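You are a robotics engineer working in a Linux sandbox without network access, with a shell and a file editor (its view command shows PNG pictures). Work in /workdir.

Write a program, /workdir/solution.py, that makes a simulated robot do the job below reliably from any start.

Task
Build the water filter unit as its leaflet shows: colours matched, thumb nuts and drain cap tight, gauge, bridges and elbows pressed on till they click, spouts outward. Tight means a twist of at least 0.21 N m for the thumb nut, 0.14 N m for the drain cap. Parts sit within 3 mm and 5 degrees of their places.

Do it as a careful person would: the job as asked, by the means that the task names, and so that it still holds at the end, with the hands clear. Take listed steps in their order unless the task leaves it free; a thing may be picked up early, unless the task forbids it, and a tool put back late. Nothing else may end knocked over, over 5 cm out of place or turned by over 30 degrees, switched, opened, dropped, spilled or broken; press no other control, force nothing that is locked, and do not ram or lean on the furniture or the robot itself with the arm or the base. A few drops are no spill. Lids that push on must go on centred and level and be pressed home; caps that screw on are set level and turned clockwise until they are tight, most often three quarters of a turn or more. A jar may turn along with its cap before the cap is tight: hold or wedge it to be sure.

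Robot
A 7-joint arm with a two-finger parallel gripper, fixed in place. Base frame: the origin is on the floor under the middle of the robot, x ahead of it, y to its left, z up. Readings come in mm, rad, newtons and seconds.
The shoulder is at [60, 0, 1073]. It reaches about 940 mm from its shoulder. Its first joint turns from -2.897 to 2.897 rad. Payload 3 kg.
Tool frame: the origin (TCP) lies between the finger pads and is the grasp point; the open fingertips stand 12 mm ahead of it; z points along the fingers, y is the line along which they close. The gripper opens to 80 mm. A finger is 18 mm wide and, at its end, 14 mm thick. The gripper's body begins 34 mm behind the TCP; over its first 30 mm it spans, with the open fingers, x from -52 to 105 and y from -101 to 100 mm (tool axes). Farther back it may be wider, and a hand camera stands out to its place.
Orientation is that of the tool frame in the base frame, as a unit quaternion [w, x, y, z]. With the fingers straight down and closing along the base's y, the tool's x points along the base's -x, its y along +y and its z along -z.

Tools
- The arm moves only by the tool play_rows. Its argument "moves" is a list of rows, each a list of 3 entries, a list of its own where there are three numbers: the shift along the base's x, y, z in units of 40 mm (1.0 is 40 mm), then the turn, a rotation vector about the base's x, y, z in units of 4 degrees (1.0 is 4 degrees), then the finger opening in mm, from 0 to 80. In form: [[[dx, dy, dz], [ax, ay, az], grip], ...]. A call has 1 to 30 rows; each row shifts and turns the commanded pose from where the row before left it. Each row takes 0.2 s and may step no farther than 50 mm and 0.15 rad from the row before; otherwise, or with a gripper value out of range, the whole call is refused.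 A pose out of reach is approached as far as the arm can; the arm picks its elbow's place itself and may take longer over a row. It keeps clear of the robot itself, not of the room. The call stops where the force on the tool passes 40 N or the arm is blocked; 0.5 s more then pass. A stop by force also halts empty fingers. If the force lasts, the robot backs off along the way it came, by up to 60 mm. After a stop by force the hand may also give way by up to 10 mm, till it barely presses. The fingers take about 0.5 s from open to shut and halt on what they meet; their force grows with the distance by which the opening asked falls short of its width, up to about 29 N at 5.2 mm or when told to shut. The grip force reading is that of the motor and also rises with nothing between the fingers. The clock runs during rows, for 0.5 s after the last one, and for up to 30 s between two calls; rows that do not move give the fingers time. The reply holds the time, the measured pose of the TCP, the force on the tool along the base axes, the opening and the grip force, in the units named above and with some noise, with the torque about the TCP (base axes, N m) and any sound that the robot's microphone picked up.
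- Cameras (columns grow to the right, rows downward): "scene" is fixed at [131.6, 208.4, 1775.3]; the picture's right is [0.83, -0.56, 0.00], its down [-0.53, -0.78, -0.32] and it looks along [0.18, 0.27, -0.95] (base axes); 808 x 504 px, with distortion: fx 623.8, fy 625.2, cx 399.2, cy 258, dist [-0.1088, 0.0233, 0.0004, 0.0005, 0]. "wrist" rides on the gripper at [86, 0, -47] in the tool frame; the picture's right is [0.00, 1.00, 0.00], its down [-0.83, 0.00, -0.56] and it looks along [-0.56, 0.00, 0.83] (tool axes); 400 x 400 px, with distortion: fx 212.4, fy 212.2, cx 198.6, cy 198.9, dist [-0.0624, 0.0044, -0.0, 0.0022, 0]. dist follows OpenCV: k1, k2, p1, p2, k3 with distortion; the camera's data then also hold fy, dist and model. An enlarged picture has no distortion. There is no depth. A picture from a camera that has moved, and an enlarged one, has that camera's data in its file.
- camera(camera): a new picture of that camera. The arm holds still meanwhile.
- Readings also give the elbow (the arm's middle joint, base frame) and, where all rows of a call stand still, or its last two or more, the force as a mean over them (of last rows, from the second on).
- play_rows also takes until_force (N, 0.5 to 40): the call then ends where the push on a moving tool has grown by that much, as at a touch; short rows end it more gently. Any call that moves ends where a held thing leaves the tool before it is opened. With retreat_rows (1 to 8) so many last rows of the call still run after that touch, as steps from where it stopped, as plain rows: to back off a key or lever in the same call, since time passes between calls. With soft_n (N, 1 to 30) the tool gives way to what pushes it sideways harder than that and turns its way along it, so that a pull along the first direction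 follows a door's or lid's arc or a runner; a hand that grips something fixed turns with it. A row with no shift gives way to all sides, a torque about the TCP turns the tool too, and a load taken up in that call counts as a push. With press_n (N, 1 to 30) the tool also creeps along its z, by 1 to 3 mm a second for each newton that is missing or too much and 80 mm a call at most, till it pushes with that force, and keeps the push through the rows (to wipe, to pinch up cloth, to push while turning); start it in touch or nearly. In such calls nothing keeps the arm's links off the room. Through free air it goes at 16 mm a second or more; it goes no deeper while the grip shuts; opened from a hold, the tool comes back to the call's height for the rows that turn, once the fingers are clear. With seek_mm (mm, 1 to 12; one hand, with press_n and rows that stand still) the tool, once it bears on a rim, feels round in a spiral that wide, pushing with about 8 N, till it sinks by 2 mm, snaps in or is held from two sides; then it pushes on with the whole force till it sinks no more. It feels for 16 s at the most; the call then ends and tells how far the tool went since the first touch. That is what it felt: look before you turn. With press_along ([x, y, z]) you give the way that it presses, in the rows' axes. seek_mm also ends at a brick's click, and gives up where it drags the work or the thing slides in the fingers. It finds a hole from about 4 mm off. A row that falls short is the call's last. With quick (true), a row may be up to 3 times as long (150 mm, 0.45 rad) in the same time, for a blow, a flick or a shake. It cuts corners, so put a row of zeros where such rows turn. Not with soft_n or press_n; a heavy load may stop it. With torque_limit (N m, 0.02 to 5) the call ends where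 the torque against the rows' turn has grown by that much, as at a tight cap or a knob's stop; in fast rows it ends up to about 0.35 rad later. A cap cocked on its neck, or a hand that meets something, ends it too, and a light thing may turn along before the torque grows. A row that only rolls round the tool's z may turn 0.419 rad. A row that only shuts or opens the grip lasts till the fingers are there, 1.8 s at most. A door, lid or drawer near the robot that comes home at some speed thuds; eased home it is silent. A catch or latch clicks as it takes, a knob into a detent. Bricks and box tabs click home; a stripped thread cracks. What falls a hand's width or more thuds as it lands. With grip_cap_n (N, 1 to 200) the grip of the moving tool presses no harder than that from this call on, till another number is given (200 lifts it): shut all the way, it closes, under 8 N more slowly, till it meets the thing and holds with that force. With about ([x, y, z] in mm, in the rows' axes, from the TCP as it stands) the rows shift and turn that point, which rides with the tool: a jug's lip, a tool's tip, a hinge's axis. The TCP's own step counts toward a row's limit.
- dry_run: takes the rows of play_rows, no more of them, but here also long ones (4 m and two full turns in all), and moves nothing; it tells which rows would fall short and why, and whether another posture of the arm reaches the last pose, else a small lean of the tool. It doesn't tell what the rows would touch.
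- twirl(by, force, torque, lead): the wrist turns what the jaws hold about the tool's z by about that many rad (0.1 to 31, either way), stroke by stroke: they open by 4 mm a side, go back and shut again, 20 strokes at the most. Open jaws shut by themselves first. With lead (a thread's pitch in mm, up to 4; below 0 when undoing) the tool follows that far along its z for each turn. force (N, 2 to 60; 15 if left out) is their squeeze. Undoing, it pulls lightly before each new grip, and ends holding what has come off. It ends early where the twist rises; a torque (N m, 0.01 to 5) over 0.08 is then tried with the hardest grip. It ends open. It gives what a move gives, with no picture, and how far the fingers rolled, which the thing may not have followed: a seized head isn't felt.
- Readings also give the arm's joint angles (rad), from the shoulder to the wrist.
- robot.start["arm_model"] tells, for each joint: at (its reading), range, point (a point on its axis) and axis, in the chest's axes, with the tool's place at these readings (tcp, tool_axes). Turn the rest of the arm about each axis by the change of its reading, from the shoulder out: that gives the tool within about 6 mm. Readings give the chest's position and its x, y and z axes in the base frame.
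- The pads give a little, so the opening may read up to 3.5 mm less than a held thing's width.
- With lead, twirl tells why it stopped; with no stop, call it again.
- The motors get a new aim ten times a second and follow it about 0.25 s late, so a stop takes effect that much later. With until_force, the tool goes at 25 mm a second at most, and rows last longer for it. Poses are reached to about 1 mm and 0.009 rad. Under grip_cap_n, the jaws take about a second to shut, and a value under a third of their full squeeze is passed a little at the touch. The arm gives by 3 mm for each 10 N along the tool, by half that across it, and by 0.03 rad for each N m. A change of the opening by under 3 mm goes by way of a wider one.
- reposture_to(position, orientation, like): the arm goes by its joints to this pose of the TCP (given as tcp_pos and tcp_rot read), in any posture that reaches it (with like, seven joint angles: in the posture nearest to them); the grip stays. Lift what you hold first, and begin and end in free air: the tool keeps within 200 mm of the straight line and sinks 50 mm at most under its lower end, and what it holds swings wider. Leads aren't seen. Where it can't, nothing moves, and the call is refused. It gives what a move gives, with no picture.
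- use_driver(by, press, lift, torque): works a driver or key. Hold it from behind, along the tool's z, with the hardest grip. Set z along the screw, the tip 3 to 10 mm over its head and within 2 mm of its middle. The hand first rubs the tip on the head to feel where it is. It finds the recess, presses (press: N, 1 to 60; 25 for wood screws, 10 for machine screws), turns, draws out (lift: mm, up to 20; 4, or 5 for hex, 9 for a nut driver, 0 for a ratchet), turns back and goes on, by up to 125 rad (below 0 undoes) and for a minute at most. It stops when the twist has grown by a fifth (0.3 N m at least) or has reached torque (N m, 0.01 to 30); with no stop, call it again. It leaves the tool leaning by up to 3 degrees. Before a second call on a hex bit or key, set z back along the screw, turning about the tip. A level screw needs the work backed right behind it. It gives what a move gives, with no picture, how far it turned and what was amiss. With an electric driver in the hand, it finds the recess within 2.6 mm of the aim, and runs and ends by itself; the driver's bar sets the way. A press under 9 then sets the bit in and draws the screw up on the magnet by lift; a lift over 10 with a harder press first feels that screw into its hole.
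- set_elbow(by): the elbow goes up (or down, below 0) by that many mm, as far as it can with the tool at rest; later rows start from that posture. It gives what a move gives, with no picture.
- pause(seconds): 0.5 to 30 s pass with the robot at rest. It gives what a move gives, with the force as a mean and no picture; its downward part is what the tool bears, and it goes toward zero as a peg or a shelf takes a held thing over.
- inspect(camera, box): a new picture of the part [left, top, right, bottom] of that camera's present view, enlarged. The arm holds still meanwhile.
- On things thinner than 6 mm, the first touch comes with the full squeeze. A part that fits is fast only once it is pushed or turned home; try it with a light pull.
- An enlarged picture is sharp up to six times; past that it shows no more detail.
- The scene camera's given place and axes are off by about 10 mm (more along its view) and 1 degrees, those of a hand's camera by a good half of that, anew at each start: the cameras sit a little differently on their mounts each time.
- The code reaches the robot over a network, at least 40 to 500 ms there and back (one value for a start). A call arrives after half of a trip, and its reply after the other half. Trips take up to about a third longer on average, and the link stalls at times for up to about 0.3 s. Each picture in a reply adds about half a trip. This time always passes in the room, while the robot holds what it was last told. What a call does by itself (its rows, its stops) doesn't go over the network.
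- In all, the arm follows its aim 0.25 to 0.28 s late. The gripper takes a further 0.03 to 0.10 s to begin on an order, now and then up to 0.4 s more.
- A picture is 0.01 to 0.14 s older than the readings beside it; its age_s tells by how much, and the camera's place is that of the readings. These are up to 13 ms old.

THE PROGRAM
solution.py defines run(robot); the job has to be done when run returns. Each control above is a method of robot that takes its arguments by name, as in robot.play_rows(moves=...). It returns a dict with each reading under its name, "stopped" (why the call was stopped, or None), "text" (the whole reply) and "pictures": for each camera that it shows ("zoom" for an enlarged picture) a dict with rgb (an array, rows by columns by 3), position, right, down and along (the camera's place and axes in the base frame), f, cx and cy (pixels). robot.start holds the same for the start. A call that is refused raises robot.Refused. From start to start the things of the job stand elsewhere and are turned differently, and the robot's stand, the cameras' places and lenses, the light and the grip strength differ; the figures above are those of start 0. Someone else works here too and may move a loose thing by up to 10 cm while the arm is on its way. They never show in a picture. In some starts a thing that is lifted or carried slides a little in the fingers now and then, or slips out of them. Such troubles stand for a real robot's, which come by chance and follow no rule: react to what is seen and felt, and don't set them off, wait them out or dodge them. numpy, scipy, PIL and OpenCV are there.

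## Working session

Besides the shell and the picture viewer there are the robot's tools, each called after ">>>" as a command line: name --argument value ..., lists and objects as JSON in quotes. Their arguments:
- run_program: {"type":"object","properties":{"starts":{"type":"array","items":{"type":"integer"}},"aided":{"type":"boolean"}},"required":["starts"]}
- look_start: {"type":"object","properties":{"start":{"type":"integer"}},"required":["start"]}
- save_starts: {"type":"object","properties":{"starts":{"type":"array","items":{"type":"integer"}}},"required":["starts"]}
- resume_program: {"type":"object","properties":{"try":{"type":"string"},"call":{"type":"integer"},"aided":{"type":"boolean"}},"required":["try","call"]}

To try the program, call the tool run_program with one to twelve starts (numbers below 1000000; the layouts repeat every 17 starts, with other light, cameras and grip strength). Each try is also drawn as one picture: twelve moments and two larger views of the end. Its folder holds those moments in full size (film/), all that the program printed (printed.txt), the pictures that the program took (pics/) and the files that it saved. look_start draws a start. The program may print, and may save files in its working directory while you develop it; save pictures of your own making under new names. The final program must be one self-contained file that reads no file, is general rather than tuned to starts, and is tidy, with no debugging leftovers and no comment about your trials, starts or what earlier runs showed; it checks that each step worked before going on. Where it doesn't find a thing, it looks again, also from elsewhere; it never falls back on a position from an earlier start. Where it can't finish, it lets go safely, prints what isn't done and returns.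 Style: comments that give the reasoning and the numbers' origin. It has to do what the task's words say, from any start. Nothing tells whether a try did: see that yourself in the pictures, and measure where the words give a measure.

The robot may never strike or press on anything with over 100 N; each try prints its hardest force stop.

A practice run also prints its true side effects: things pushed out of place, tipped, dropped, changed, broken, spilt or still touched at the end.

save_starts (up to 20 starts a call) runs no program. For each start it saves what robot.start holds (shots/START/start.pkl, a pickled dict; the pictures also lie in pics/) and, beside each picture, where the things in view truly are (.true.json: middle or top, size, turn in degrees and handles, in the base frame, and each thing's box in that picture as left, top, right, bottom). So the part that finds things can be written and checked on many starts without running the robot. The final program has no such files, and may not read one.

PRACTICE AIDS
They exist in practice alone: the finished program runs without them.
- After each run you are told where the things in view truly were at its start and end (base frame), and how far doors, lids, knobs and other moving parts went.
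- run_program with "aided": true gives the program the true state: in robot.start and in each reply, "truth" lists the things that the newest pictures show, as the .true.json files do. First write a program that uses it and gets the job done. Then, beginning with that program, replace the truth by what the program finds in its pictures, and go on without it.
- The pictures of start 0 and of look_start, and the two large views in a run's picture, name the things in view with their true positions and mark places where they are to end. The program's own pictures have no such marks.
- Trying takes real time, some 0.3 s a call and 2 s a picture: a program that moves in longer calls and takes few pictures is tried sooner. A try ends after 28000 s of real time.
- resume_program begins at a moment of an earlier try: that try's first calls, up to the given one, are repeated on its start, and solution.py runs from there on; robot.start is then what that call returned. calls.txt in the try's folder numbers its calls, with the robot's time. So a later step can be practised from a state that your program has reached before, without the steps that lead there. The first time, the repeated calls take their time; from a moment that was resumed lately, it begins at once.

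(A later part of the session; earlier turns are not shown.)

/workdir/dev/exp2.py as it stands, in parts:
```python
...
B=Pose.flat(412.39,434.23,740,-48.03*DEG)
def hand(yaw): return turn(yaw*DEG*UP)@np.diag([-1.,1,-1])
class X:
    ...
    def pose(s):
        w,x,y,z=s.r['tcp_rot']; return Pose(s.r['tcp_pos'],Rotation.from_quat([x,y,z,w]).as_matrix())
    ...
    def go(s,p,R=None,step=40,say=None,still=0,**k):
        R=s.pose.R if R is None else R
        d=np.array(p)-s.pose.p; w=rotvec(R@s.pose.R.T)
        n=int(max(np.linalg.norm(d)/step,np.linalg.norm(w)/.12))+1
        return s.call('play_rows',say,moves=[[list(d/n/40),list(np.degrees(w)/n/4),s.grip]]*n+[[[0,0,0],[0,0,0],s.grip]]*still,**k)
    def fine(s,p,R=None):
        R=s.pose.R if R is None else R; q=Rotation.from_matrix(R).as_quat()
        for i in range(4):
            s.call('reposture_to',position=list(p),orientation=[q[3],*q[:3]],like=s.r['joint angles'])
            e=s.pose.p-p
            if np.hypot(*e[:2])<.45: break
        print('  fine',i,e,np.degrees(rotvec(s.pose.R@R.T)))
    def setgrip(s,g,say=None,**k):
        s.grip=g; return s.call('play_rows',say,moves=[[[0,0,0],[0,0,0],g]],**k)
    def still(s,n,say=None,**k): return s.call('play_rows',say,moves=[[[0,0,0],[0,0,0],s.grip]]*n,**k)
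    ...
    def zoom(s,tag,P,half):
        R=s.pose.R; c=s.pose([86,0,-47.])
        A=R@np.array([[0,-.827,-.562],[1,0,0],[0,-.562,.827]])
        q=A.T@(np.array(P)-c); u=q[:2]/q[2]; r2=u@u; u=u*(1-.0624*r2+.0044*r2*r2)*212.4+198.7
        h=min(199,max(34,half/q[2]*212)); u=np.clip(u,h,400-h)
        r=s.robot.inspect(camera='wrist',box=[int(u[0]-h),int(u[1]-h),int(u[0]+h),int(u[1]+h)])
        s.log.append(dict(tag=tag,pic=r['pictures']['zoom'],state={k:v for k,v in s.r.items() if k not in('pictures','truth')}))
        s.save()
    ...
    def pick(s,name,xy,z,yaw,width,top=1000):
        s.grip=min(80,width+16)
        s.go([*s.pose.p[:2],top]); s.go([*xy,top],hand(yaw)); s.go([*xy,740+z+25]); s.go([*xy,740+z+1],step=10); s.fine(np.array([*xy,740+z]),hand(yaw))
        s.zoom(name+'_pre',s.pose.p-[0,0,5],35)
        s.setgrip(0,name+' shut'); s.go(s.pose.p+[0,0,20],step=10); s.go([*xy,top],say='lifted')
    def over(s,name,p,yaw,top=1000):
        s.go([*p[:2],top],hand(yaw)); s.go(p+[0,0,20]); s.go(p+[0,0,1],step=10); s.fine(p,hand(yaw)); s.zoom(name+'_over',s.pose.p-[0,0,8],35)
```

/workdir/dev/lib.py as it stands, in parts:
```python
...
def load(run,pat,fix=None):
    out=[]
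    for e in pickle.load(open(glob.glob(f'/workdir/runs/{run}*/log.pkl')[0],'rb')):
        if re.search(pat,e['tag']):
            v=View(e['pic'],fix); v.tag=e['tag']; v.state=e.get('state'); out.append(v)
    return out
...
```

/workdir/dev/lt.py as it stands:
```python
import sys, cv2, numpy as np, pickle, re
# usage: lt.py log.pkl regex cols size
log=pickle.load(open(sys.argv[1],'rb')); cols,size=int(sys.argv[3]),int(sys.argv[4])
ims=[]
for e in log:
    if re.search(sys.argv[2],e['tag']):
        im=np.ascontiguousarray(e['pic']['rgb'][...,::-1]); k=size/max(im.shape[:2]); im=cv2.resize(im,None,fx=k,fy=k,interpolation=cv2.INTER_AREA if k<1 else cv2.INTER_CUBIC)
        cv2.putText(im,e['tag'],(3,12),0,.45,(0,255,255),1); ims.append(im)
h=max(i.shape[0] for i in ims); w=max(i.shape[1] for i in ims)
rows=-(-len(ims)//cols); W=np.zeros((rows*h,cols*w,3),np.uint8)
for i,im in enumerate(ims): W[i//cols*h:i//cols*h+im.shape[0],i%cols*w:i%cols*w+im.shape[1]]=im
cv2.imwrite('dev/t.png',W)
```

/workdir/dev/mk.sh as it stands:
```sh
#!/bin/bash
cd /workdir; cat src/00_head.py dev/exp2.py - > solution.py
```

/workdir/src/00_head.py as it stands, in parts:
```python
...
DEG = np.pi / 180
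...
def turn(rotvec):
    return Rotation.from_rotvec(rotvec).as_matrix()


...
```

View /workdir/start0/pics/000_scene.png

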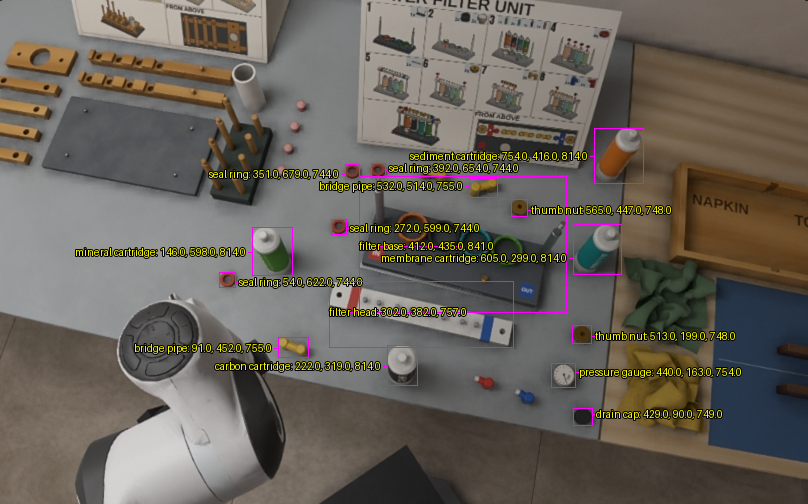

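```bash
cd /workdir && cat runs/009_start0/printed.txt | cut -c1-260; python3 -c "
import json
T=json.load(open('shots/0/pics/000_scene.true.json'))
for t in T['things']: print(t)
print({k:v for k,v in T.items() if k!='things'})"; nproc
```

```text
  fine 0 [ 0.4 -0.2  0.1] [0.   0.   0.09]
cap shut t 10.0 [ 269.08 -217.53   15.3 ] yaw -137.9 F [-0.05, -0.2, -0.13] T [0.02, 0.0, -0.02] w 25.8 28.7 
lifted t 13.2 [ 267.56 -212.94  256.2 ] yaw -137.9 F [-0.1, -0.1, 0.0] T [-0.04, -0.05, -0.02] w 25.8 29.1 
  fine 0 [-0.24  0.26  0.3 ] [ 0.19 -0.17 -0.06]
touch t 22.1 [ 57.35 -32.74  46.1 ] yaw -138.1 F [0.3, 0.1, -0.3] T [0.05, 0.06, -0.05] w 25.8 28.6 ["stopped in row 6: the force on the tool changed by as much as was asked; the commanded pose now lies on the row's line, as far along as the tool got"]
press t 23.5 [ 57.27 -32.67  46.1 ] yaw -138.1 F [-1.28, -1.32, 4.53] T [0.15, 0.05, -0.02] w 25.8 28.9 
turn t 26.1 [ 57.5  -32.87  45.6 ] yaw 122.0 F [-0.4, -2.0, 2.8] T [-0.01, -0.01, -0.04] w 25.8 29.6 
regrip t 30.0 [ 57.26 -32.53  44.7 ] yaw -138.2 F [-0.82, 0.09, 0.05] T [-0.08, -0.03, 0.02] w 26.0 29.0 
turn t 32.7 [ 57.58 -33.08  44.4 ] yaw 121.8 F [-1.1, -4.0, 2.3] T [-0.02, -0.04, -0.03] w 26.0 29.0 
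regrip t 36.7 [ 57.33 -32.46  43.1 ] yaw -138.2 F [0.28, -0.36, 0.22] T [-0.04, -0.01, 0.03] w 26.2 28.8 
turn t 39.3 [ 57.93 -33.13  42.8 ] yaw 121.8 F [1.7, -2.5, 2.6] T [0.02, 0.01, -0.04] w 26.2 28.9 
regrip t 43.3 [ 57.14 -32.82  41.9 ] yaw -137.9 F [0.12, 0.03, -0.13] T [0.03, 0.08, -0.01] w 26.1 28.9 
turn t 46.0 [ 57.44 -33.09  41.4 ] yaw 121.8 F [-1.7, 0.3, 5.4] T [-0.05, 0.05, 0.03] w 26.1 28.7 
regrip t 50.5 [ 57.29 -33.09  39.9 ] yaw -138.2 F [1.18, -1.14, 0.03] T [-0.05, -0.01, -0.01] w 26.4 29.1 
turn t 53.1 [ 57.29 -33.09  39.4 ] yaw 121.8 F [0.2, -0.8, 6.4] T [-0.01, 0.01, 0.01] w 26.4 28.8 
regrip t 57.4 [ 56.54 -32.28  38.7 ] yaw -137.9 F [-0.31, 0.02, 3.41] T [0.05, -0.01, 0.01] w 26.6 28.8 
turn t 59.6 [ 57.51 -33.15  38.4 ] yaw 154.9 F [-0.9, 2.7, -0.9] T [0.04, -0.05, 0.01] w 26.6 28.7 ['stopped in row 9: the torque grew by the amount asked; the commanded pose is now the measured one']
hold t 60.8 [ 57.51 -33.15  38.4 ] yaw 154.8 F [0.23, 0.79, 0.51] T [0.02, -0.01, 0.03] w 26.6 29.0 
open t 62.0 [ 57.58 -33.22  38.4 ] yaw 154.8 F [-0.05, 0.01, -0.05] T [0.01, 0.02, -0.02] w 40.2 0.0 
  fine 0 [ 0.1 -0.1  0.2] [ 0.04 -0.11  0.2 ]
gauge shut t 72.8 [ 220.78 -161.17   23.9 ] yaw -137.8 F [0.15, 0.16, 0.07] T [0.04, 0.01, 0.01] w 36.8 29.2 
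lifted t 75.8 [ 220.53 -160.55  254.2 ] yaw -137.8 F [0.0, -0.3, -1.2] T [0.02, 0.03, 0.0] w 36.8 28.9 
  fine 1 [0.23 0.12 0.1 ] [ 0.    0.   -0.27]
touch t 85.3 [-58.99 -32.88  51.1 ] yaw -138.3 F [-1.0, 1.2, 0.8] T [0.03, -0.01, -0.04] w 36.8 28.8 ["stopped in row 8: the force on the tool changed by as much as was asked; the commanded pose now lies on the row's line, as far along as the tool got"]
press 5 t 86.7 [-59.18 -33.24  50.  ] yaw -138.2 F [-3.1, 0.7, 2.52] T [0.01, -0.01, 0.01] w 36.8 28.8 ['heard: snap']
press 10 t 88.2 [-59.18 -33.24  50.  ] yaw -138.2 F [-4.26, -1.3, 9.09] T [-0.08, 0.03, 0.02] w 36.8 28.7 
press 15 t 89.6 [-59.18 -33.24  50.  ] yaw -138.2 F [-4.97, -2.81, 13.87] T [-0.08, 0.04, 0.05] w 36.8 29.0 
press 20 t 91.0 [-59.18 -33.24  50.  ] yaw -138.2 F [-6.84, -4.6, 19.65] T [-0.09, 0.05, 0.02] w 36.8 29.1 
press 25 t 92.4 [-59.19 -33.1   49.8 ] yaw -138.2 F [-7.95, -6.42, 23.88] T [-0.09, 0.01, 0.07] w 36.9 28.7 
pull t 94.1 [-59.19 -33.1   49.8 ] yaw -138.2 F [-5.6, -1.2, 7.9] T [0.09, -0.02, -0.03] w 36.8 29.0 
open t 95.5 [-59.05 -33.09  49.7 ] yaw -138.2 F [-0.39, -0.01, 0.02] T [0.0, 0.03, 0.0] w 53.7 0.0 
{'name': 'filter base', 'centre': [412.0, 435.0, 841.0], 'size': [320.0, 120.0, 203.0], 'yaw': -48.0, 'tilt': 0, 'foot_top_z': [740.0, 943.0], 'box': [359, 176, 566, 312]}
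{'name': 'sediment cartridge', 'centre': [754.0, 416.0, 814.0], 'size': [44.0, 44.0, 149.0], 'yaw': 11.0, 'tilt': 0, 'foot_top_z': [740.0, 889.0], 'box': [594, 128, 643, 183]}
{'name': 'carbon cartridge', 'centre': [222.0, 319.0, 814.0], 'size': [44.0, 44.0, 149.0], 'yaw': 159.0, 'tilt': 0, 'foot_top_z': [740.0, 889.0], 'box': [387, 345, 417, 385]}
{'name': 'membrane cartridge', 'centre': [605.0, 299.0, 814.0], 'size': [44.0, 44.0, 149.0], 'yaw': -23.0, 'tilt': 0, 'foot_top_z': [740.0, 889.0], 'box': [573, 224, 621, 274]}
{'name': 'mineral cartridge', 'centre': [146.0, 598.0, 814.0], 'size': [44.0, 44.0, 149.0], 'yaw': 109.0, 'tilt': 0, 'foot_top_z': [740.0, 889.0], 'box': [252, 227, 292, 275]}
{'name': 'seal ring', 'centre': [351.0, 679.0, 744.0], 'size': [27.0, 27.0, 8.0], 'yaw': -45.0, 'tilt': 0, 'foot_top_z': [740.0, 748.0], 'box': [345, 164, 359, 179]}
{'name': 'seal ring', 'centre': [272.0, 599.0, 744.0], 'size': [27.0, 27.0, 8.0], 'yaw': 171.0, 'tilt': 0, 'foot_top_z': [740.0, 748.0], 'box': [331, 219, 346, 234]}
{'name': 'seal ring', 'centre': [392.0, 654.0, 744.0], 'size': [27.0, 27.0, 8.0], 'yaw': 47.0, 'tilt': 0, 'foot_top_z': [740.0, 748.0], 'box': [371, 163, 385, 177]}
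{'name': 'seal ring', 'centre': [54.0, 622.0, 744.0], 'size': [27.0, 27.0, 8.0], 'yaw': -137.0, 'tilt': 0, 'foot_top_z': [740.0, 748.0], 'box': [219, 272, 235, 287]}
{'name': 'filter head', 'centre': [302.0, 382.0, 757.0], 'size': [312.0, 42.0, 34.0], 'yaw': -46.0, 'tilt': 0, 'foot_top_z': [740.0, 774.0], 'box': [329, 281, 513, 347]}
{'name': 'pressure gauge', 'centre': [440.0, 163.0, 754.0], 'size': [38.0, 38.0, 28.0], 'yaw': 30.0, 'tilt': 0, 'foot_top_z': [740.0, 768.0], 'box': [551, 363, 575, 387]}
{'name': 'drain cap', 'centre': [429.0, 90.0, 749.0], 'size': [27.0, 27.0, 18.0], 'yaw': -68.0, 'tilt': 0, 'foot_top_z': [740.0, 758.0], 'box': [573, 408, 592, 425]}
{'name': 'thumb nut', 'centre': [565.0, 447.0, 748.0], 'size': [30.0, 30.0, 15.0], 'yaw': 112.0, 'tilt': 0, 'foot_top_z': [740.0, 755.0], 'box': [511, 199, 527, 216]}
{'name': 'thumb nut', 'centre': [513.0, 199.0, 748.0], 'size': [30.0, 30.0, 15.0], 'yaw': -30.0, 'tilt': 0, 'foot_top_z': [740.0, 755.0], 'box': [572, 325, 591, 343]}
{'name': 'bridge pipe', 'centre': [91.0, 452.0, 755.0], 'size': [49.0, 17.0, 30.0], 'yaw': -54.0, 'tilt': 0, 'foot_top_z': [740.0, 770.0], 'box': [278, 337, 308, 357]}
{'name': 'bridge pipe', 'centre': [532.0, 514.0, 755.0], 'size': [49.0, 17.0, 30.0], 'yaw': 162.0, 'tilt': 0, 'foot_top_z': [740.0, 770.0], 'box': [469, 178, 497, 197]}
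{'time_s': 0.0}
2
```

```bash
cd /workdir && dev/mk.sh <<'EOF'
def lean(yaw,az,ang):
    # tool z leans outward (toward azimuth az)
    ax=np.array([np.sin(az*DEG),-np.cos(az*DEG),0])
    return turn(ax*ang*DEG)@hand(yaw)
def run(robot):
    x=X(robot); top=1120
    def cart(name,xy,yaw,sx,pyaw,off,ang=0):
        R=lean(yaw,yaw,ang); x.grip=64
        x.go([*x.pose.p[:2],1010]); x.go([*xy,1010],R); x.go([*xy,910]); x.go([*xy,740+121],step=15); x.fine(np.array([*xy,740+120]),R)
        x.zoom(name+'_pre',x.pose.p-[0,0,15],55)
        x.setgrip(0,name+' shut'); x.go(x.pose.p+[0,0,20],step=10); x.go([*xy,top if ang==0 else 1090],say='lifted'); x.still(3,'weight'); x.zoom(name+'_held',x.pose.p-[0,0,35],95)
        R=lean(pyaw,pyaw,ang); p=B([sx+off,24,42+120+4])
        x.go([*p[:2],1090],R); x.go(p+[0,0,25]); x.go(p+[0,0,1],step=10); x.fine(p,R); x.zoom(name+'_over',B([sx,24,60]),70)
        x.go(x.pose.p-[0,0,26],step=4,until_force=6,say='touch')
        for f in (6,12,20): x.still(4,f'press {f}',press_n=f)
        x.setgrip(60,'open'); x.go(x.pose.p+[0,0,70]); x.zoom(name+'_left',B([sx,24,120]),70)
    cart('sed',(754.7,415.3),29,-84,42,0,ang=12)
    cart('carbon',(222,319),100,-28,132,1.5)
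    cart('mem',(605,299),26,28,-28,0)
    cart('min',(146.5,597),80,84,-18,-2.5)
EOF
```

```text
(no output)
```

>>> resume_program --try "009_start0" --call 68 --aided true

```text
start 0: the program ran to its end; ended at 220 s after 102 calls; force stops 0; side effects: none; picture: runs/010_start0/film.png
truly, at the start (base frame, mm): filter base middle [412.0, 435.0, 841.0], turned -48.0 degrees; sediment cartridge middle [754.0, 416.0, 814.0], turned 11.0 degrees; carbon cartridge middle [222.0, 319.0, 814.0], turned 159.0 degrees; membrane cartridge middle [605.0, 299.0, 814.0], turned -23.0 degrees; mineral cartridge middle [146.0, 598.0, 814.0], turned 109.0 degrees; seal ring middle [351.0, 679.0, 744.0], turned -45.0 degrees; seal ring middle [272.0, 599.0, 744.0], turned 171.0 degrees; seal ring middle [392.0, 654.0, 744.0], turned 47.0 degrees; seal ring middle [54.0, 622.0, 744.0], turned -137.0 degrees; filter head middle [302.0, 382.0, 757.0], turned -46.0 degrees; pressure gauge middle [440.0, 163.0, 754.0], turned 30.0 degrees; drain cap middle [429.0, 90.0, 749.0], turned -68.0 degrees; thumb nut middle [565.0, 447.0, 748.0], turned 112.0 degrees; thumb nut middle [513.0, 199.0, 748.0], turned -30.0 degrees; bridge pipe middle [91.0, 452.0, 755.0], turned -54.0 degrees; bridge pipe middle [532.0, 514.0, 755.0], turned 162.0 degrees
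truly, at the end (base frame, mm): filter base middle [412.0, 435.0, 841.0], turned -48.0 degrees; sediment cartridge middle [373.0, 513.0, 840.0], turned 19.0 degrees; carbon cartridge middle [411.0, 471.0, 840.0], turned -169.0 degrees; membrane cartridge middle [448.0, 430.0, 840.0], turned -77.0 degrees; mineral cartridge middle [485.0, 389.0, 840.0], turned 12.0 degrees; seal ring middle [351.0, 679.0, 744.0], turned -45.0 degrees; seal ring middle [272.0, 599.0, 744.0], turned 171.0 degrees; seal ring middle [392.0, 654.0, 744.0], turned 47.0 degrees; seal ring middle [54.0, 622.0, 744.0], turned -137.0 degrees; filter head middle [302.0, 382.0, 757.0], turned -46.0 degrees; pressure gauge middle [348.0, 456.0, 780.0], turned 30.0 degrees; drain cap middle [426.0, 369.0, 777.0], turned 53.0 degrees; thumb nut middle [565.0, 447.0, 748.0], turned 112.0 degrees; thumb nut middle [513.0, 199.0, 748.0], turned -30.0 degrees; bridge pipe middle [91.0, 452.0, 755.0], turned -54.0 degrees; bridge pipe middle [532.0, 514.0, 755.0], turned 162.0 degrees
52.4 [-26.49  24.78 146.4 ] yaw -47.9 F [-3.75, -0.09, 10.08] T [-0.17, 0.22, -0.03] w 43.1 29.0 
press 20 t 153.8 [-26.78  24.91 146.4 ] yaw -47.9 F [-5.16, -1.31, 17.41] T [-0.26, 0.24, -0.04] w 43.1 28.9 
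open t 155.7 [-26.63  24.78 146.4 ] yaw -47.9 F [0.05, -0.13, 0.28] T [-0.02, 0.0, 0.0] w 60.2 0.0 
  fine 1 [ 0.   0.1 -0.1] [ 0.08 -0.33 -0.12]
mem shut t 167.6 [229.4   53.13 120.1 ] yaw -154.1 F [0.0, 0.1, 0.07] T [0.05, -0.07, -0.04] w 43.7 29.6 
lifted t 170.8 [227.8   49.86 379.2 ] yaw -154.1 F [0.9, 0.0, -2.0] T [-0.02, 0.01, 0.03] w 43.7 29.0 
weight t 172.0 [227.64  50.27 379.  ] yaw -154.1 F [-0.1, -0.31, -1.4] T [-0.03, 0.01, 0.02] w 43.7 28.6 
  fine 0 [-0.36  0.04 -0.5 ] [0.   0.   0.34]
touch t 180.5 [ 27.07  24.22 146.1 ] yaw 152.3 F [0.3, -1.1, 0.1] T [-0.02, -0.03, -0.04] w 43.7 29.1 ["stopped in row 7: the force on the tool changed by as much as was asked; the commanded pose now lies on the row's line, as far along as the tool got"]
press 6 t 181.9 [ 27.06  24.36 146.1 ] yaw 152.3 F [-0.68, -1.1, 4.01] T [-0.07, 0.0, 0.0] w 43.7 29.2 
press 12 t 183.3 [ 26.98  24.57 146.1 ] yaw 152.3 F [-1.85, -2.17, 10.28] T [-0.14, 0.03, -0.01] w 43.7 29.9 
press 20 t 184.7 [ 27.05  24.64 146.  ] yaw 152.3 F [-2.96, -3.15, 17.61] T [-0.29, 0.12, 0.02] w 43.7 28.8 
open t 186.7 [ 27.06  24.5  146.  ] yaw 152.3 F [-0.45, -0.07, 0.11] T [0.03, 0.02, 0.01] w 59.8 0.0 
  fine 0 [ 0.   0.1 -0.3] [-0.16  0.01 -0.14]
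min shut t 198.3 [-298.9   -88.77  119.8 ] yaw -100.1 F [0.03, 0.07, -0.01] T [-0.03, -0.02, -0.02] w 43.1 29.4 
lifted t 201.3 [-298.46  -87.83  376.8 ] yaw -100.1 F [-0.1, 0.8, -2.1] T [-0.01, 0.0, -0.03] w 43.1 29.1 
weight t 202.4 [-298.6   -87.83  376.8 ] yaw -100.1 F [0.19, -0.31, -1.4] T [-0.02, 0.01, 0.01] w 43.1 29.0 
  fine 1 [ 0.06  0.12 -0.2 ] [-0.04 -0.23  0.17]
touch t 213.0 [ 82.1   24.09 145.9 ] yaw 162.1 F [0.0, -2.6, 2.0] T [-0.28, -0.02, 0.03] w 43.1 29.5 ["stopped in row 7: the force on the tool changed by as much as was asked; the commanded pose now lies on the row's line, as far along as the tool got"]
press 6 t 214.4 [ 82.    24.58 146.  ] yaw 162.1 F [-0.32, -4.18, 4.39] T [-0.33, 0.09, 0.02] w 43.1 28.8 
press 12 t 215.8 [ 82.22  24.52 145.9 ] yaw 162.1 F [-1.16, -5.23, 9.97] T [-0.38, 0.14, 0.03] w 43.1 28.8 
press 20 t 217.2 [ 82.36  24.38 145.8 ] yaw 162.1 F [-2.89, -6.89, 17.51] T [-0.41, 0.21, 0.08] w 43.1 29.0 
open t 218.6 [ 82.22  24.38 145.8 ] yaw 162.1 F [-0.06, -0.57, -0.04] T [0.01, 0.01, 0.03] w 60.8 0.1
```

```bash
cd /workdir && cat runs/010_start0/printed.txt | cut -c1-170 | head -22; python3 dev/lt.py runs/010_start0/log.pkl . 4 330
```

```text
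  fine 3 [-0.7 -0.2 -0.3] [ 0.14 -0.17 -0.  ]
sed shut t 105.3 [243.5  241.52 120.4 ] yaw -151.0 F [-0.07, 0.23, 0.22] T [-0.01, 0.0, 0.0] w 43.5 29.4 
lifted t 108.3 [242.17 242.58 347.9 ] yaw -151.0 F [0.3, 0.2, -1.2] T [-0.02, -0.03, 0.0] w 43.5 29.0 
weight t 109.5 [242.3  242.87 348.8 ] yaw -151.0 F [-0.04, -0.2, -1.38] T [0.01, -0.03, -0.02] w 43.5 29.1 
  fine 3 [-0.86 -0.23  1.6 ] [0.34 0.19 0.23]
touch t 119.8 [-84.3   24.06 167.7 ] yaw -138.0 F [1.1, -0.8, 1.6] T [0.06, 0.12, -0.01] w 43.7 29.1 ["stopped in row 3: the force on the tool changed by as much as was a
press 6 t 121.2 [-84.51  23.84 167.4 ] yaw -138.0 F [-0.25, -1.53, 3.76] T [0.34, 0.31, 0.08] w 43.7 28.6 
press 12 t 122.6 [-84.81  24.25 167.  ] yaw -137.7 F [-1.11, -4.17, 8.53] T [0.56, 0.4, 0.24] w 43.7 28.7 
press 20 t 124.0 [-85.19  24.72 166.1 ] yaw -137.6 F [-3.65, -5.97, 15.05] T [0.89, 0.58, 0.4] w 43.7 28.9 
open t 125.9 [-84.83  24.53 166.  ] yaw -137.6 F [0.34, -0.74, -0.14] T [0.02, 0.03, 0.0] w 59.4 0.0 
  fine 1 [0.2 0.4 0.3] [-0.15 -0.18  0.23]
carbon shut t 136.6 [ -41.89 -218.13  120.2 ] yaw -80.2 F [0.03, 0.0, 0.18] T [-0.02, 0.0, 0.03] w 43.2 28.9 
lifted t 139.6 [ -42.26 -220.49  379.3 ] yaw -80.2 F [0.2, -0.2, -1.6] T [-0.02, 0.0, 0.01] w 43.2 28.9 
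weight t 140.8 [ -42.34 -220.28  379.8 ] yaw -80.2 F [-0.21, -0.01, -1.47] T [-0.02, -0.01, 0.01] w 43.2 29.2 
  fine 1 [0.39 0.22 0.4 ] [0.  0.  0.1]
touch t 149.6 [-26.32  24.23 146.5 ] yaw -47.8 F [-3.1, 1.1, 1.4] T [0.14, 0.24, 0.03] w 43.1 29.4 ["stopped in row 7: the force on the tool changed by as much as was ask
press 6 t 151.0 [-26.12  24.45 146.5 ] yaw -47.8 F [-2.78, 0.9, 3.42] T [0.02, 0.23, -0.03] w 43.1 28.9 
press 12 t 152.4 [-26.49  24.78 146.4 ] yaw -47.9 F [-3.75, -0.09, 10.08] T [-0.17, 0.22, -0.03] w 43.1 29.0 
press 20 t 153.8 [-26.78  24.91 146.4 ] yaw -47.9 F [-5.16, -1.31, 17.41] T [-0.26, 0.24, -0.04] w 43.1 28.9 
open t 155.7 [-26.63  24.78 146.4 ] yaw -47.9 F [0.05, -0.13, 0.28] T [-0.02, 0.0, 0.0] w 60.2 0.0 
  fine 1 [ 0.   0.1 -0.1] [ 0.08 -0.33 -0.12]
mem shut t 167.6 [229.4   53.13 120.1 ] yaw -154.1 F [0.0, 0.1, 0.07] T [0.05, -0.07, -0.04] w 43.7 29.6 
```

View /workdir/dev/t.png

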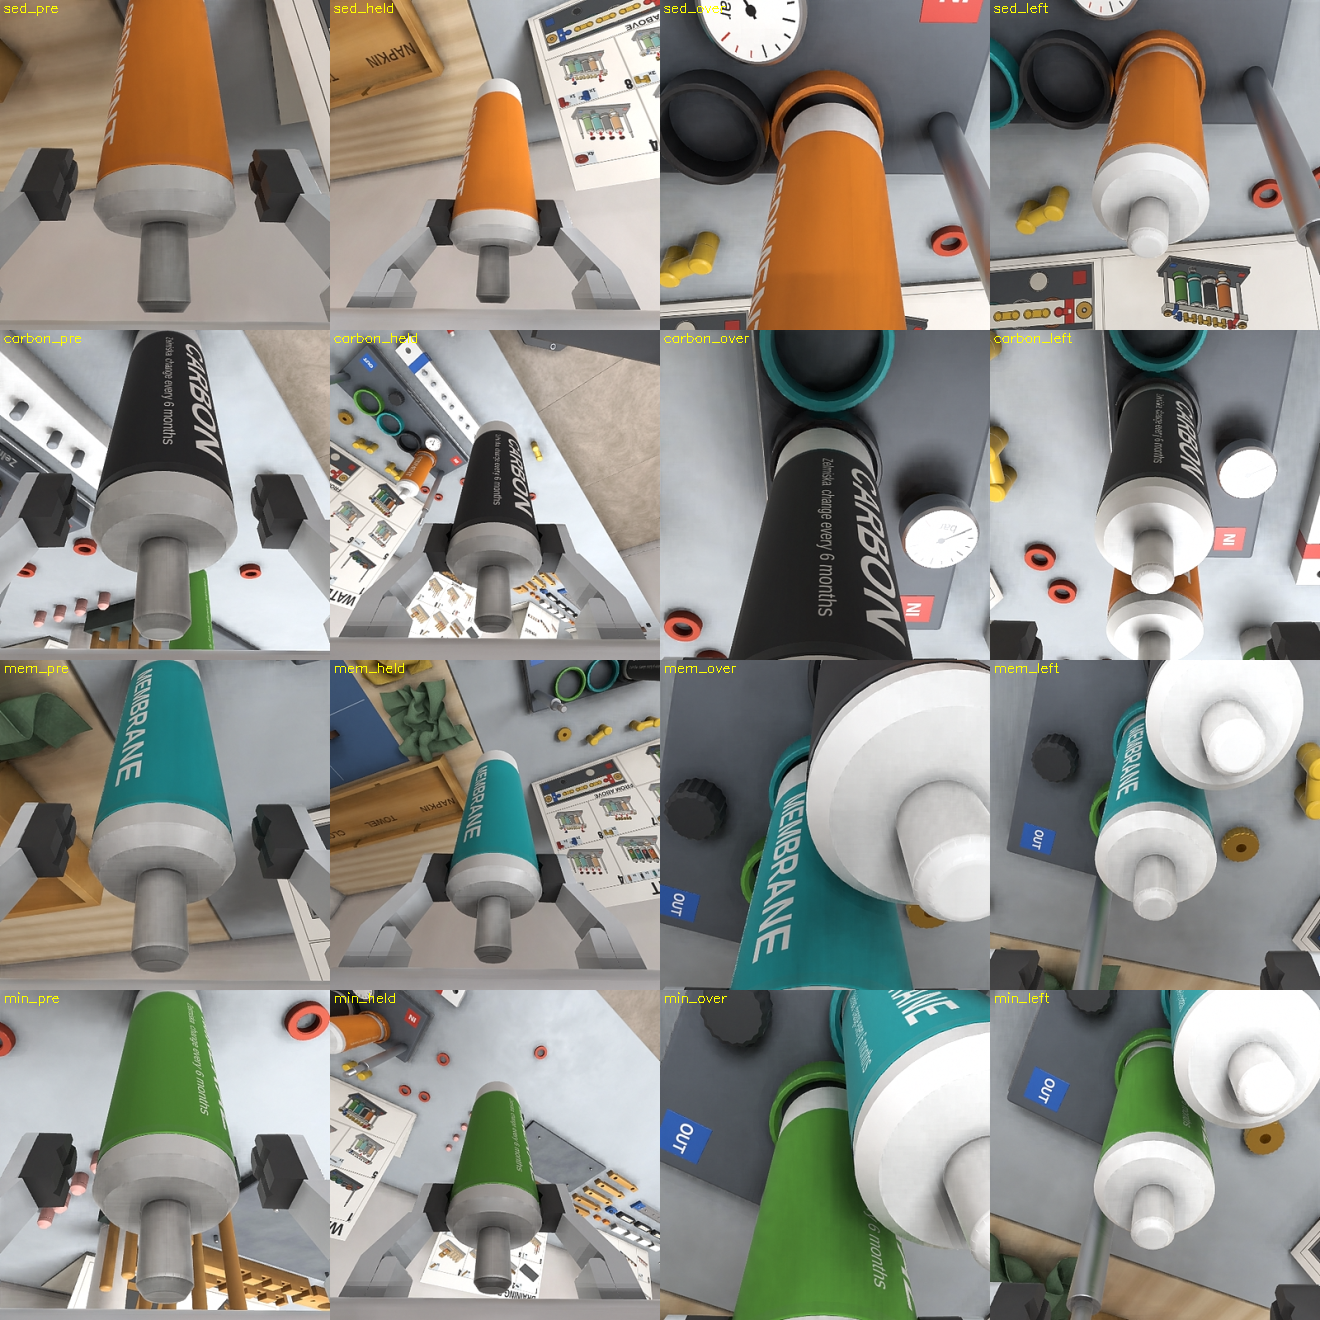

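```bash
cd /workdir; dev/mk.sh <<'EOF'
def run(robot):
    x=X(robot); top=1010
    def ring(name,xy,yaw,sx,pyaw,off,seek=False):
        x.pick(name,xy,13.6,yaw,28,top=top); x.zoom(name+'_held',x.pose.p-[0,0,8],30)
        x.over(name,B([sx+off,24,174.7+13.6+2]),pyaw,top=top)
        x.go(x.pose.p-[0,0,26],step=3,until_force=3,say='touch')
        if seek: x.still(4,'seek',press_n=5,seek_mm=3)
        else:
            for f in (4,8): x.still(4,f'press {f}',press_n=f)
        x.zoom(name+'_down',x.pose.p-[0,0,8],35)
        x.setgrip(42,'open'); x.go(x.pose.p+[0,0,50]); x.zoom(name+'_left',B([sx,24,160]),30)
    ring('r1',(351.7,678.3),0,-84,-28,0)
    ring('r2',(272.7,598.3),20,-28,-48,1.2)
    ring('r3',(392.7,653.3),-10,28,-48,2.2)
    ring('r4',(55,621.3),90,84,112,3,True)
    x.pick('head',(302.33,381.2),15.5,-46.42,44,top=1030); x.still(3,'weight'); x.zoom('head_held',x.pose.p,200)
    x.over('head',B([0,24,203+15.5+3]),-48.03,top=1030)
    x.go(x.pose.p-[0,0,46],step=3,until_force=5,say='touch')
    for f in (5,10,15): x.still(4,f'press {f}',press_n=f)
    x.zoom('head_down',x.pose.p,200)
    x.setgrip(60,'open'); x.go(x.pose.p+[0,0,90]); x.zoom('head_left',B([0,24,180]),200)
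EOF
```

```text
(no output)
```

>>> resume_program --try "010_start0" --call 170 --aided true

```text
start 0: the program ran to its end; ended at 388 s after 132 calls; force stops 1, the hardest at 40 N; side effects: none; picture: runs/011_start0/film.png
truly, at the start (base frame, mm): filter base middle [412.0, 435.0, 841.0], turned -48.0 degrees; sediment cartridge middle [754.0, 416.0, 814.0], turned 11.0 degrees; carbon cartridge middle [222.0, 319.0, 814.0], turned 159.0 degrees; membrane cartridge middle [605.0, 299.0, 814.0], turned -23.0 degrees; mineral cartridge middle [146.0, 598.0, 814.0], turned 109.0 degrees; seal ring middle [351.0, 679.0, 744.0], turned -45.0 degrees; seal ring middle [272.0, 599.0, 744.0], turned 171.0 degrees; seal ring middle [392.0, 654.0, 744.0], turned 47.0 degrees; seal ring middle [54.0, 622.0, 744.0], turned -137.0 degrees; filter head middle [302.0, 382.0, 757.0], turned -46.0 degrees; pressure gauge middle [440.0, 163.0, 754.0], turned 30.0 degrees; drain cap middle [429.0, 90.0, 749.0], turned -68.0 degrees; thumb nut middle [565.0, 447.0, 748.0], turned 112.0 degrees; thumb nut middle [513.0, 199.0, 748.0], turned -30.0 degrees; bridge pipe middle [91.0, 452.0, 755.0], turned -54.0 degrees; bridge pipe middle [532.0, 514.0, 755.0], turned 162.0 degrees
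truly, at the end (base frame, mm): filter base middle [412.0, 435.0, 841.0], turned -48.0 degrees; sediment cartridge middle [286.0, 499.0, 789.0], turned 125.0 degrees; mineral cartridge middle [486.0, 388.0, 841.0], turned 12.0 degrees; seal ring middle [512.0, 554.0, 744.0], turned 145.0 degrees; filter head middle [429.0, 451.0, 921.0], turned -48.0 degrees; pressure gauge middle [348.0, 456.0, 780.0], turned 30.0 degrees; drain cap middle [426.0, 369.0, 777.0], turned 54.0 degrees; thumb nut middle [565.0, 447.0, 748.0], turned 112.0 degrees; thumb nut middle [513.0, 199.0, 748.0], turned -30.0 degrees; bridge pipe middle [91.0, 452.0, 755.0], turned -54.0 degrees; bridge pipe middle [532.0, 514.0, 755.0], turned 162.0 degrees; bridge pipe middle [470.0, 587.0, 755.0], turned -49.0 degrees; inlet elbow middle [324.0, 228.0, 755.0], turned -55.0 degrees; outlet elbow middle [366.0, 172.0, 755.0], turned 116.0 degrees; filter leaflet middle [614.0, 663.0, 873.0], turned -41.0 degrees; peg tip middle [240.0, 750.0, 750.0], turned -45.0 degrees
or arm so far: 43 N', 'stops so far: 9, the hardest at 40 N', "stopped in row 9: the force on the tool changed by as much as was asked; the commanded pose now lies on the row's line, as far along as the tool got"]
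seek t 351.7 [ 85.2   25.74 169.7 ] yaw -67.0 F [-0.83, 0.28, 5.01] T [-0.02, 0.1, 0.01] w 25.8 29.3 ['the tool went since the first touch: [1.1, 1.3, 0.0]', 'hardest press of base, trunk or arm so far: 43 N', 'stops so far: 9, the hardest at 40 N']
open t 353.2 [ 85.27  25.67 169.7 ] yaw -67.2 F [-0.13, -0.14, -0.06] T [-0.01, 0.0, 0.02] w 41.7 0.0 ['hardest press of base, trunk or arm so far: 43 N', 'stops so far: 9, the hardest at 40 N']
  fine 3 [1.47 0.8  2.7 ] [ 0.96 -0.66 -0.5 ]
head shut t 369.2 [ -33.71 -115.73   18.2 ] yaw 133.3 F [2.69, -0.57, 6.71] T [0.38, -0.28, -0.25] w 41.9 29.2 ['hardest press of base, trunk or arm so far: 43 N', 'stops so far: 9, the hardest at 40 N']
lifted t 372.4 [ -33.01 -118.24  289.8 ] yaw 133.8 F [0.0, -0.8, -2.8] T [-0.02, 0.0, -0.05] w 41.9 28.8 ['hardest press of base, trunk or arm so far: 43 N', 'stops so far: 9, the hardest at 40 N']
weight t 373.6 [ -33.09 -118.18  290.2 ] yaw 133.8 F [0.19, -0.11, -2.19] T [0.03, -0.03, 0.01] w 41.9 28.7 ['hardest press of base, trunk or arm so far: 43 N', 'stops so far: 9, the hardest at 40 N']
  fine 0 [-0.03  0.32  0.1 ] [-0.01  0.26  0.02]
touch t 380.8 [ -0.45  23.68 203.9 ] yaw 131.8 F [-1.1, -0.7, -1.5] T [-0.15, -0.05, -0.16] w 41.8 28.6 ['hardest press of base, trunk or arm so far: 43 N', 'stops so far: 9, the hardest at 40 N', "stopped in row 9: the force on the tool changed by as much as was asked; the commanded pose now lies on the row's line, as far along as the tool got"]
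press 5 t 382.2 [ -0.16  23.7  199.4 ] yaw 131.8 F [1.91, -1.71, -1.23] T [0.06, 0.02, -0.21] w 41.8 28.9 ['hardest press of base, trunk or arm so far: 43 N', 'stops so far: 9, the hardest at 40 N']
press 10 t 383.6 [ -0.07  23.35 185.9 ] yaw 131.8 F [2.53, -1.42, -1.14] T [0.13, 0.07, -0.18] w 41.8 29.1 ['hardest press of base, trunk or arm so far: 43 N', 'stops so far: 9, the hardest at 40 N']
press 15 t 385.0 [ -0.36  23.48 182.7 ] yaw 132.0 F [-0.04, -5.04, 8.51] T [0.04, 0.04, -0.11] w 41.8 28.5 ['hardest press of base, trunk or arm so far: 43 N', 'stops so far: 9, the hardest at 40 N']
open t 387.0 [ -0.36  23.48 182.7 ] yaw 131.9 F [0.17, 0.1, -0.21] T [-0.02, -0.02, -0.05] w 59.8 0.1 ['hardest press of base, trunk or arm so far: 43 N', 'stops so far: 9, the hardest at 40 N']
```

```bash
cd /workdir && cat runs/011_start0/printed.txt | sed "s/'hardest press[^']*',//; s/'stops so far[^']*'//" | cut -c1-210 | head -44; python3 dev/lt.py runs/011_start0/log.pkl . 5 270
```

```text
  fine 3 [-2.8  3.9  4.6] [ 0.34 -0.23  0.23]
r1 shut t 234.5 [-227.36  118.03   18.2 ] yaw -179.7 F [-0.11, 0.3, 1.28] T [0.03, -0.03, 0.02] w 25.2 29.3 ['the wrist leant on something, up to 20 N', ]
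lifted t 237.5 [-220.63  116.69  269.3 ] yaw 180.0 F [0.6, -0.1, -1.2] T [0.0, 0.01, -0.03] w 25.2 28.6 []
  fine 3 [-0.46 -0.43 -0.1 ] [-0.03 -0.11 -0.13]
touch t 247.3 [-84.54  24.4  164.1 ] yaw 151.9 F [0.0, 0.3, -0.1] T [-0.01, -0.02, 0.01] w 25.2 29.1 []
press 4 t 248.7 [-84.52  24.12 157.6 ] yaw 151.9 F [-0.3, 0.36, -0.12] T [0.02, 0.03, 0.01] w 25.2 29.1 []
press 8 t 250.1 [-84.74  24.32 143.9 ] yaw 151.9 F [0.23, 0.16, -0.25] T [0.0, 0.02, -0.02] w 25.2 28.5 []
open t 251.2 [-84.67  24.25 144.  ] yaw 151.9 F [0.2, -0.01, -0.19] T [0.0, 0.01, 0.01] w 42.1 0.1 []
  fine 0 [0.2 0.3 0.4] [-0.13  0.09  0.04]
r2 shut t 260.5 [-215.34    6.08   13.8 ] yaw -160.0 F [0.08, 0.22, 0.2] T [0.0, 0.02, 0.02] w 26.1 29.0 []
lifted t 263.5 [-215.74    5.49  270.8 ] yaw -159.9 F [0.0, -0.1, 0.1] T [-0.01, -0.04, 0.02] w 26.1 29.4 []
  fine 0 [-0.31 -0.01  0.  ] [ 0.21 -0.09  0.1 ]
touch t 271.8 [-26.8   23.99 169.8 ] yaw 132.1 F [0.1, 1.2, 0.7] T [0.0, -0.01, -0.02] w 25.9 28.7 [, "stopped in row 9: the force on the tool changed by as much as was asked; the commanded pose now lies on the
press 4 t 273.2 [-26.91  24.62 169.8 ] yaw 132.1 F [-0.88, -0.88, 3.87] T [-0.06, 0.06, 0.0] w 25.9 28.8 []
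press 8 t 274.6 [-26.99  24.83 169.9 ] yaw 132.1 F [-1.29, -1.34, 7.61] T [-0.09, 0.06, -0.01] w 25.9 29.2 []
open t 275.9 [-26.98  24.69 169.7 ] yaw 132.1 F [0.03, -0.32, 0.09] T [-0.02, 0.01, 0.01] w 42.1 0.1 []
  fine 3 [ 3.5 12.3 24.3] [ 2.   -0.87  0.36]
r3 shut t 289.2 [-182.79  142.91   37.9 ] yaw 170.3 F [-0.01, -0.07, 0.14] T [0.0, -0.01, -0.02] w 0.0 20.7 [ ]
lifted t 292.2 [-172.95  130.96  269.6 ] yaw 170.3 F [0.0, 0.2, 0.4] T [-0.03, 0.01, 0.0] w 0.0 20.6 [ ]
  fine 3 [ 0.07  0.47 -0.4 ] [ 0.1  -0.05  0.2 ]
touch t 300.9 [ 30.06  23.95 187.3 ] yaw 132.2 F [-0.3, -0.2, -0.2] T [0.01, -0.03, -0.01] w 0.0 20.7 [ , "stopped in row 3: the force on the tool changed by as much as was asked; the commanded pose now lies on
press 4 t 302.3 [ 30.05  24.09 187.2 ] yaw 132.2 F [0.0, -0.3, 3.75] T [-0.01, -0.02, 0.02] w 0.0 20.9 [ ]
press 8 t 303.7 [ 30.17  24.53 187.2 ] yaw 132.2 F [-0.77, -1.18, 7.42] T [-0.03, 0.05, 0.03] w 0.0 20.2 [ ]
open t 305.3 [ 30.24  24.46 187.2 ] yaw 132.2 F [0.03, -0.11, 0.32] T [0.01, -0.01, 0.03] w 42.2 0.1 [ ]
  fine 3 [-0.9  0.2 -0.4] [ 0.    0.   -0.32]
r4 shut t 320.1 [-378.9  -141.23   13.2 ] yaw -90.0 F [0.42, 0.02, 0.16] T [0.02, -0.05, -0.01] w 25.8 28.7 [ ]
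lifted t 323.1 [-375.25 -141.95  269.3 ] yaw -90.0 F [-0.1, -0.2, -0.8] T [0.02, -0.01, 0.0] w 25.8 29.3 [ ]
  fine 3 [-0.61  0.8  -0.4 ] [-0.03  0.16  0.02]
touch t 334.5 [ 86.44  23.54 170.  ] yaw -68.0 F [0.1, 0.2, 0.4] T [0.03, 0.0, 0.03] w 25.8 28.7 [ , "stopped in row 9: the force on the tool changed by as much as was asked; the commanded pose now lies on the 
seek t 351.7 [ 85.2   25.74 169.7 ] yaw -67.0 F [-0.83, 0.28, 5.01] T [-0.02, 0.1, 0.01] w 25.8 29.3 ['the tool went since the first touch: [1.1, 1.3, 0.0]',  ]
open t 353.2 [ 85.27  25.67 169.7 ] yaw -67.2 F [-0.13, -0.14, -0.06] T [-0.01, 0.0, 0.02] w 41.7 0.0 [ ]
  fine 3 [1.47 0.8  2.7 ] [ 0.96 -0.66 -0.5 ]
head shut t 369.2 [ -33.71 -115.73   18.2 ] yaw 133.3 F [2.69, -0.57, 6.71] T [0.38, -0.28, -0.25] w 41.9 29.2 [ ]
lifted t 372.4 [ -33.01 -118.24  289.8 ] yaw 133.8 F [0.0, -0.8, -2.8] T [-0.02, 0.0, -0.05] w 41.9 28.8 [ ]
weight t 373.6 [ -33.09 -118.18  290.2 ] yaw 133.8 F [0.19, -0.11, -2.19] T [0.03, -0.03, 0.01] w 41.9 28.7 [ ]
  fine 0 [-0.03  0.32  0.1 ] [-0.01  0.26  0.02]
touch t 380.8 [ -0.45  23.68 203.9 ] yaw 131.8 F [-1.1, -0.7, -1.5] T [-0.15, -0.05, -0.16] w 41.8 28.6 [ , "stopped in row 9: the force on the tool changed by as much as was asked; the commanded pose now lies 
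press 5 t 382.2 [ -0.16  23.7  199.4 ] yaw 131.8 F [1.91, -1.71, -1.23] T [0.06, 0.02, -0.21] w 41.8 28.9 [ ]
press 10 t 383.6 [ -0.07  23.35 185.9 ] yaw 131.8 F [2.53, -1.42, -1.14] T [0.13, 0.07, -0.18] w 41.8 29.1 [ ]
press 15 t 385.0 [ -0.36  23.48 182.7 ] yaw 132.0 F [-0.04, -5.04, 8.51] T [0.04, 0.04, -0.11] w 41.8 28.5 [ ]
open t 387.0 [ -0.36  23.48 182.7 ] yaw 131.9 F [0.17, 0.1, -0.21] T [-0.02, -0.02, -0.05] w 59.8 0.1 [ ]
```

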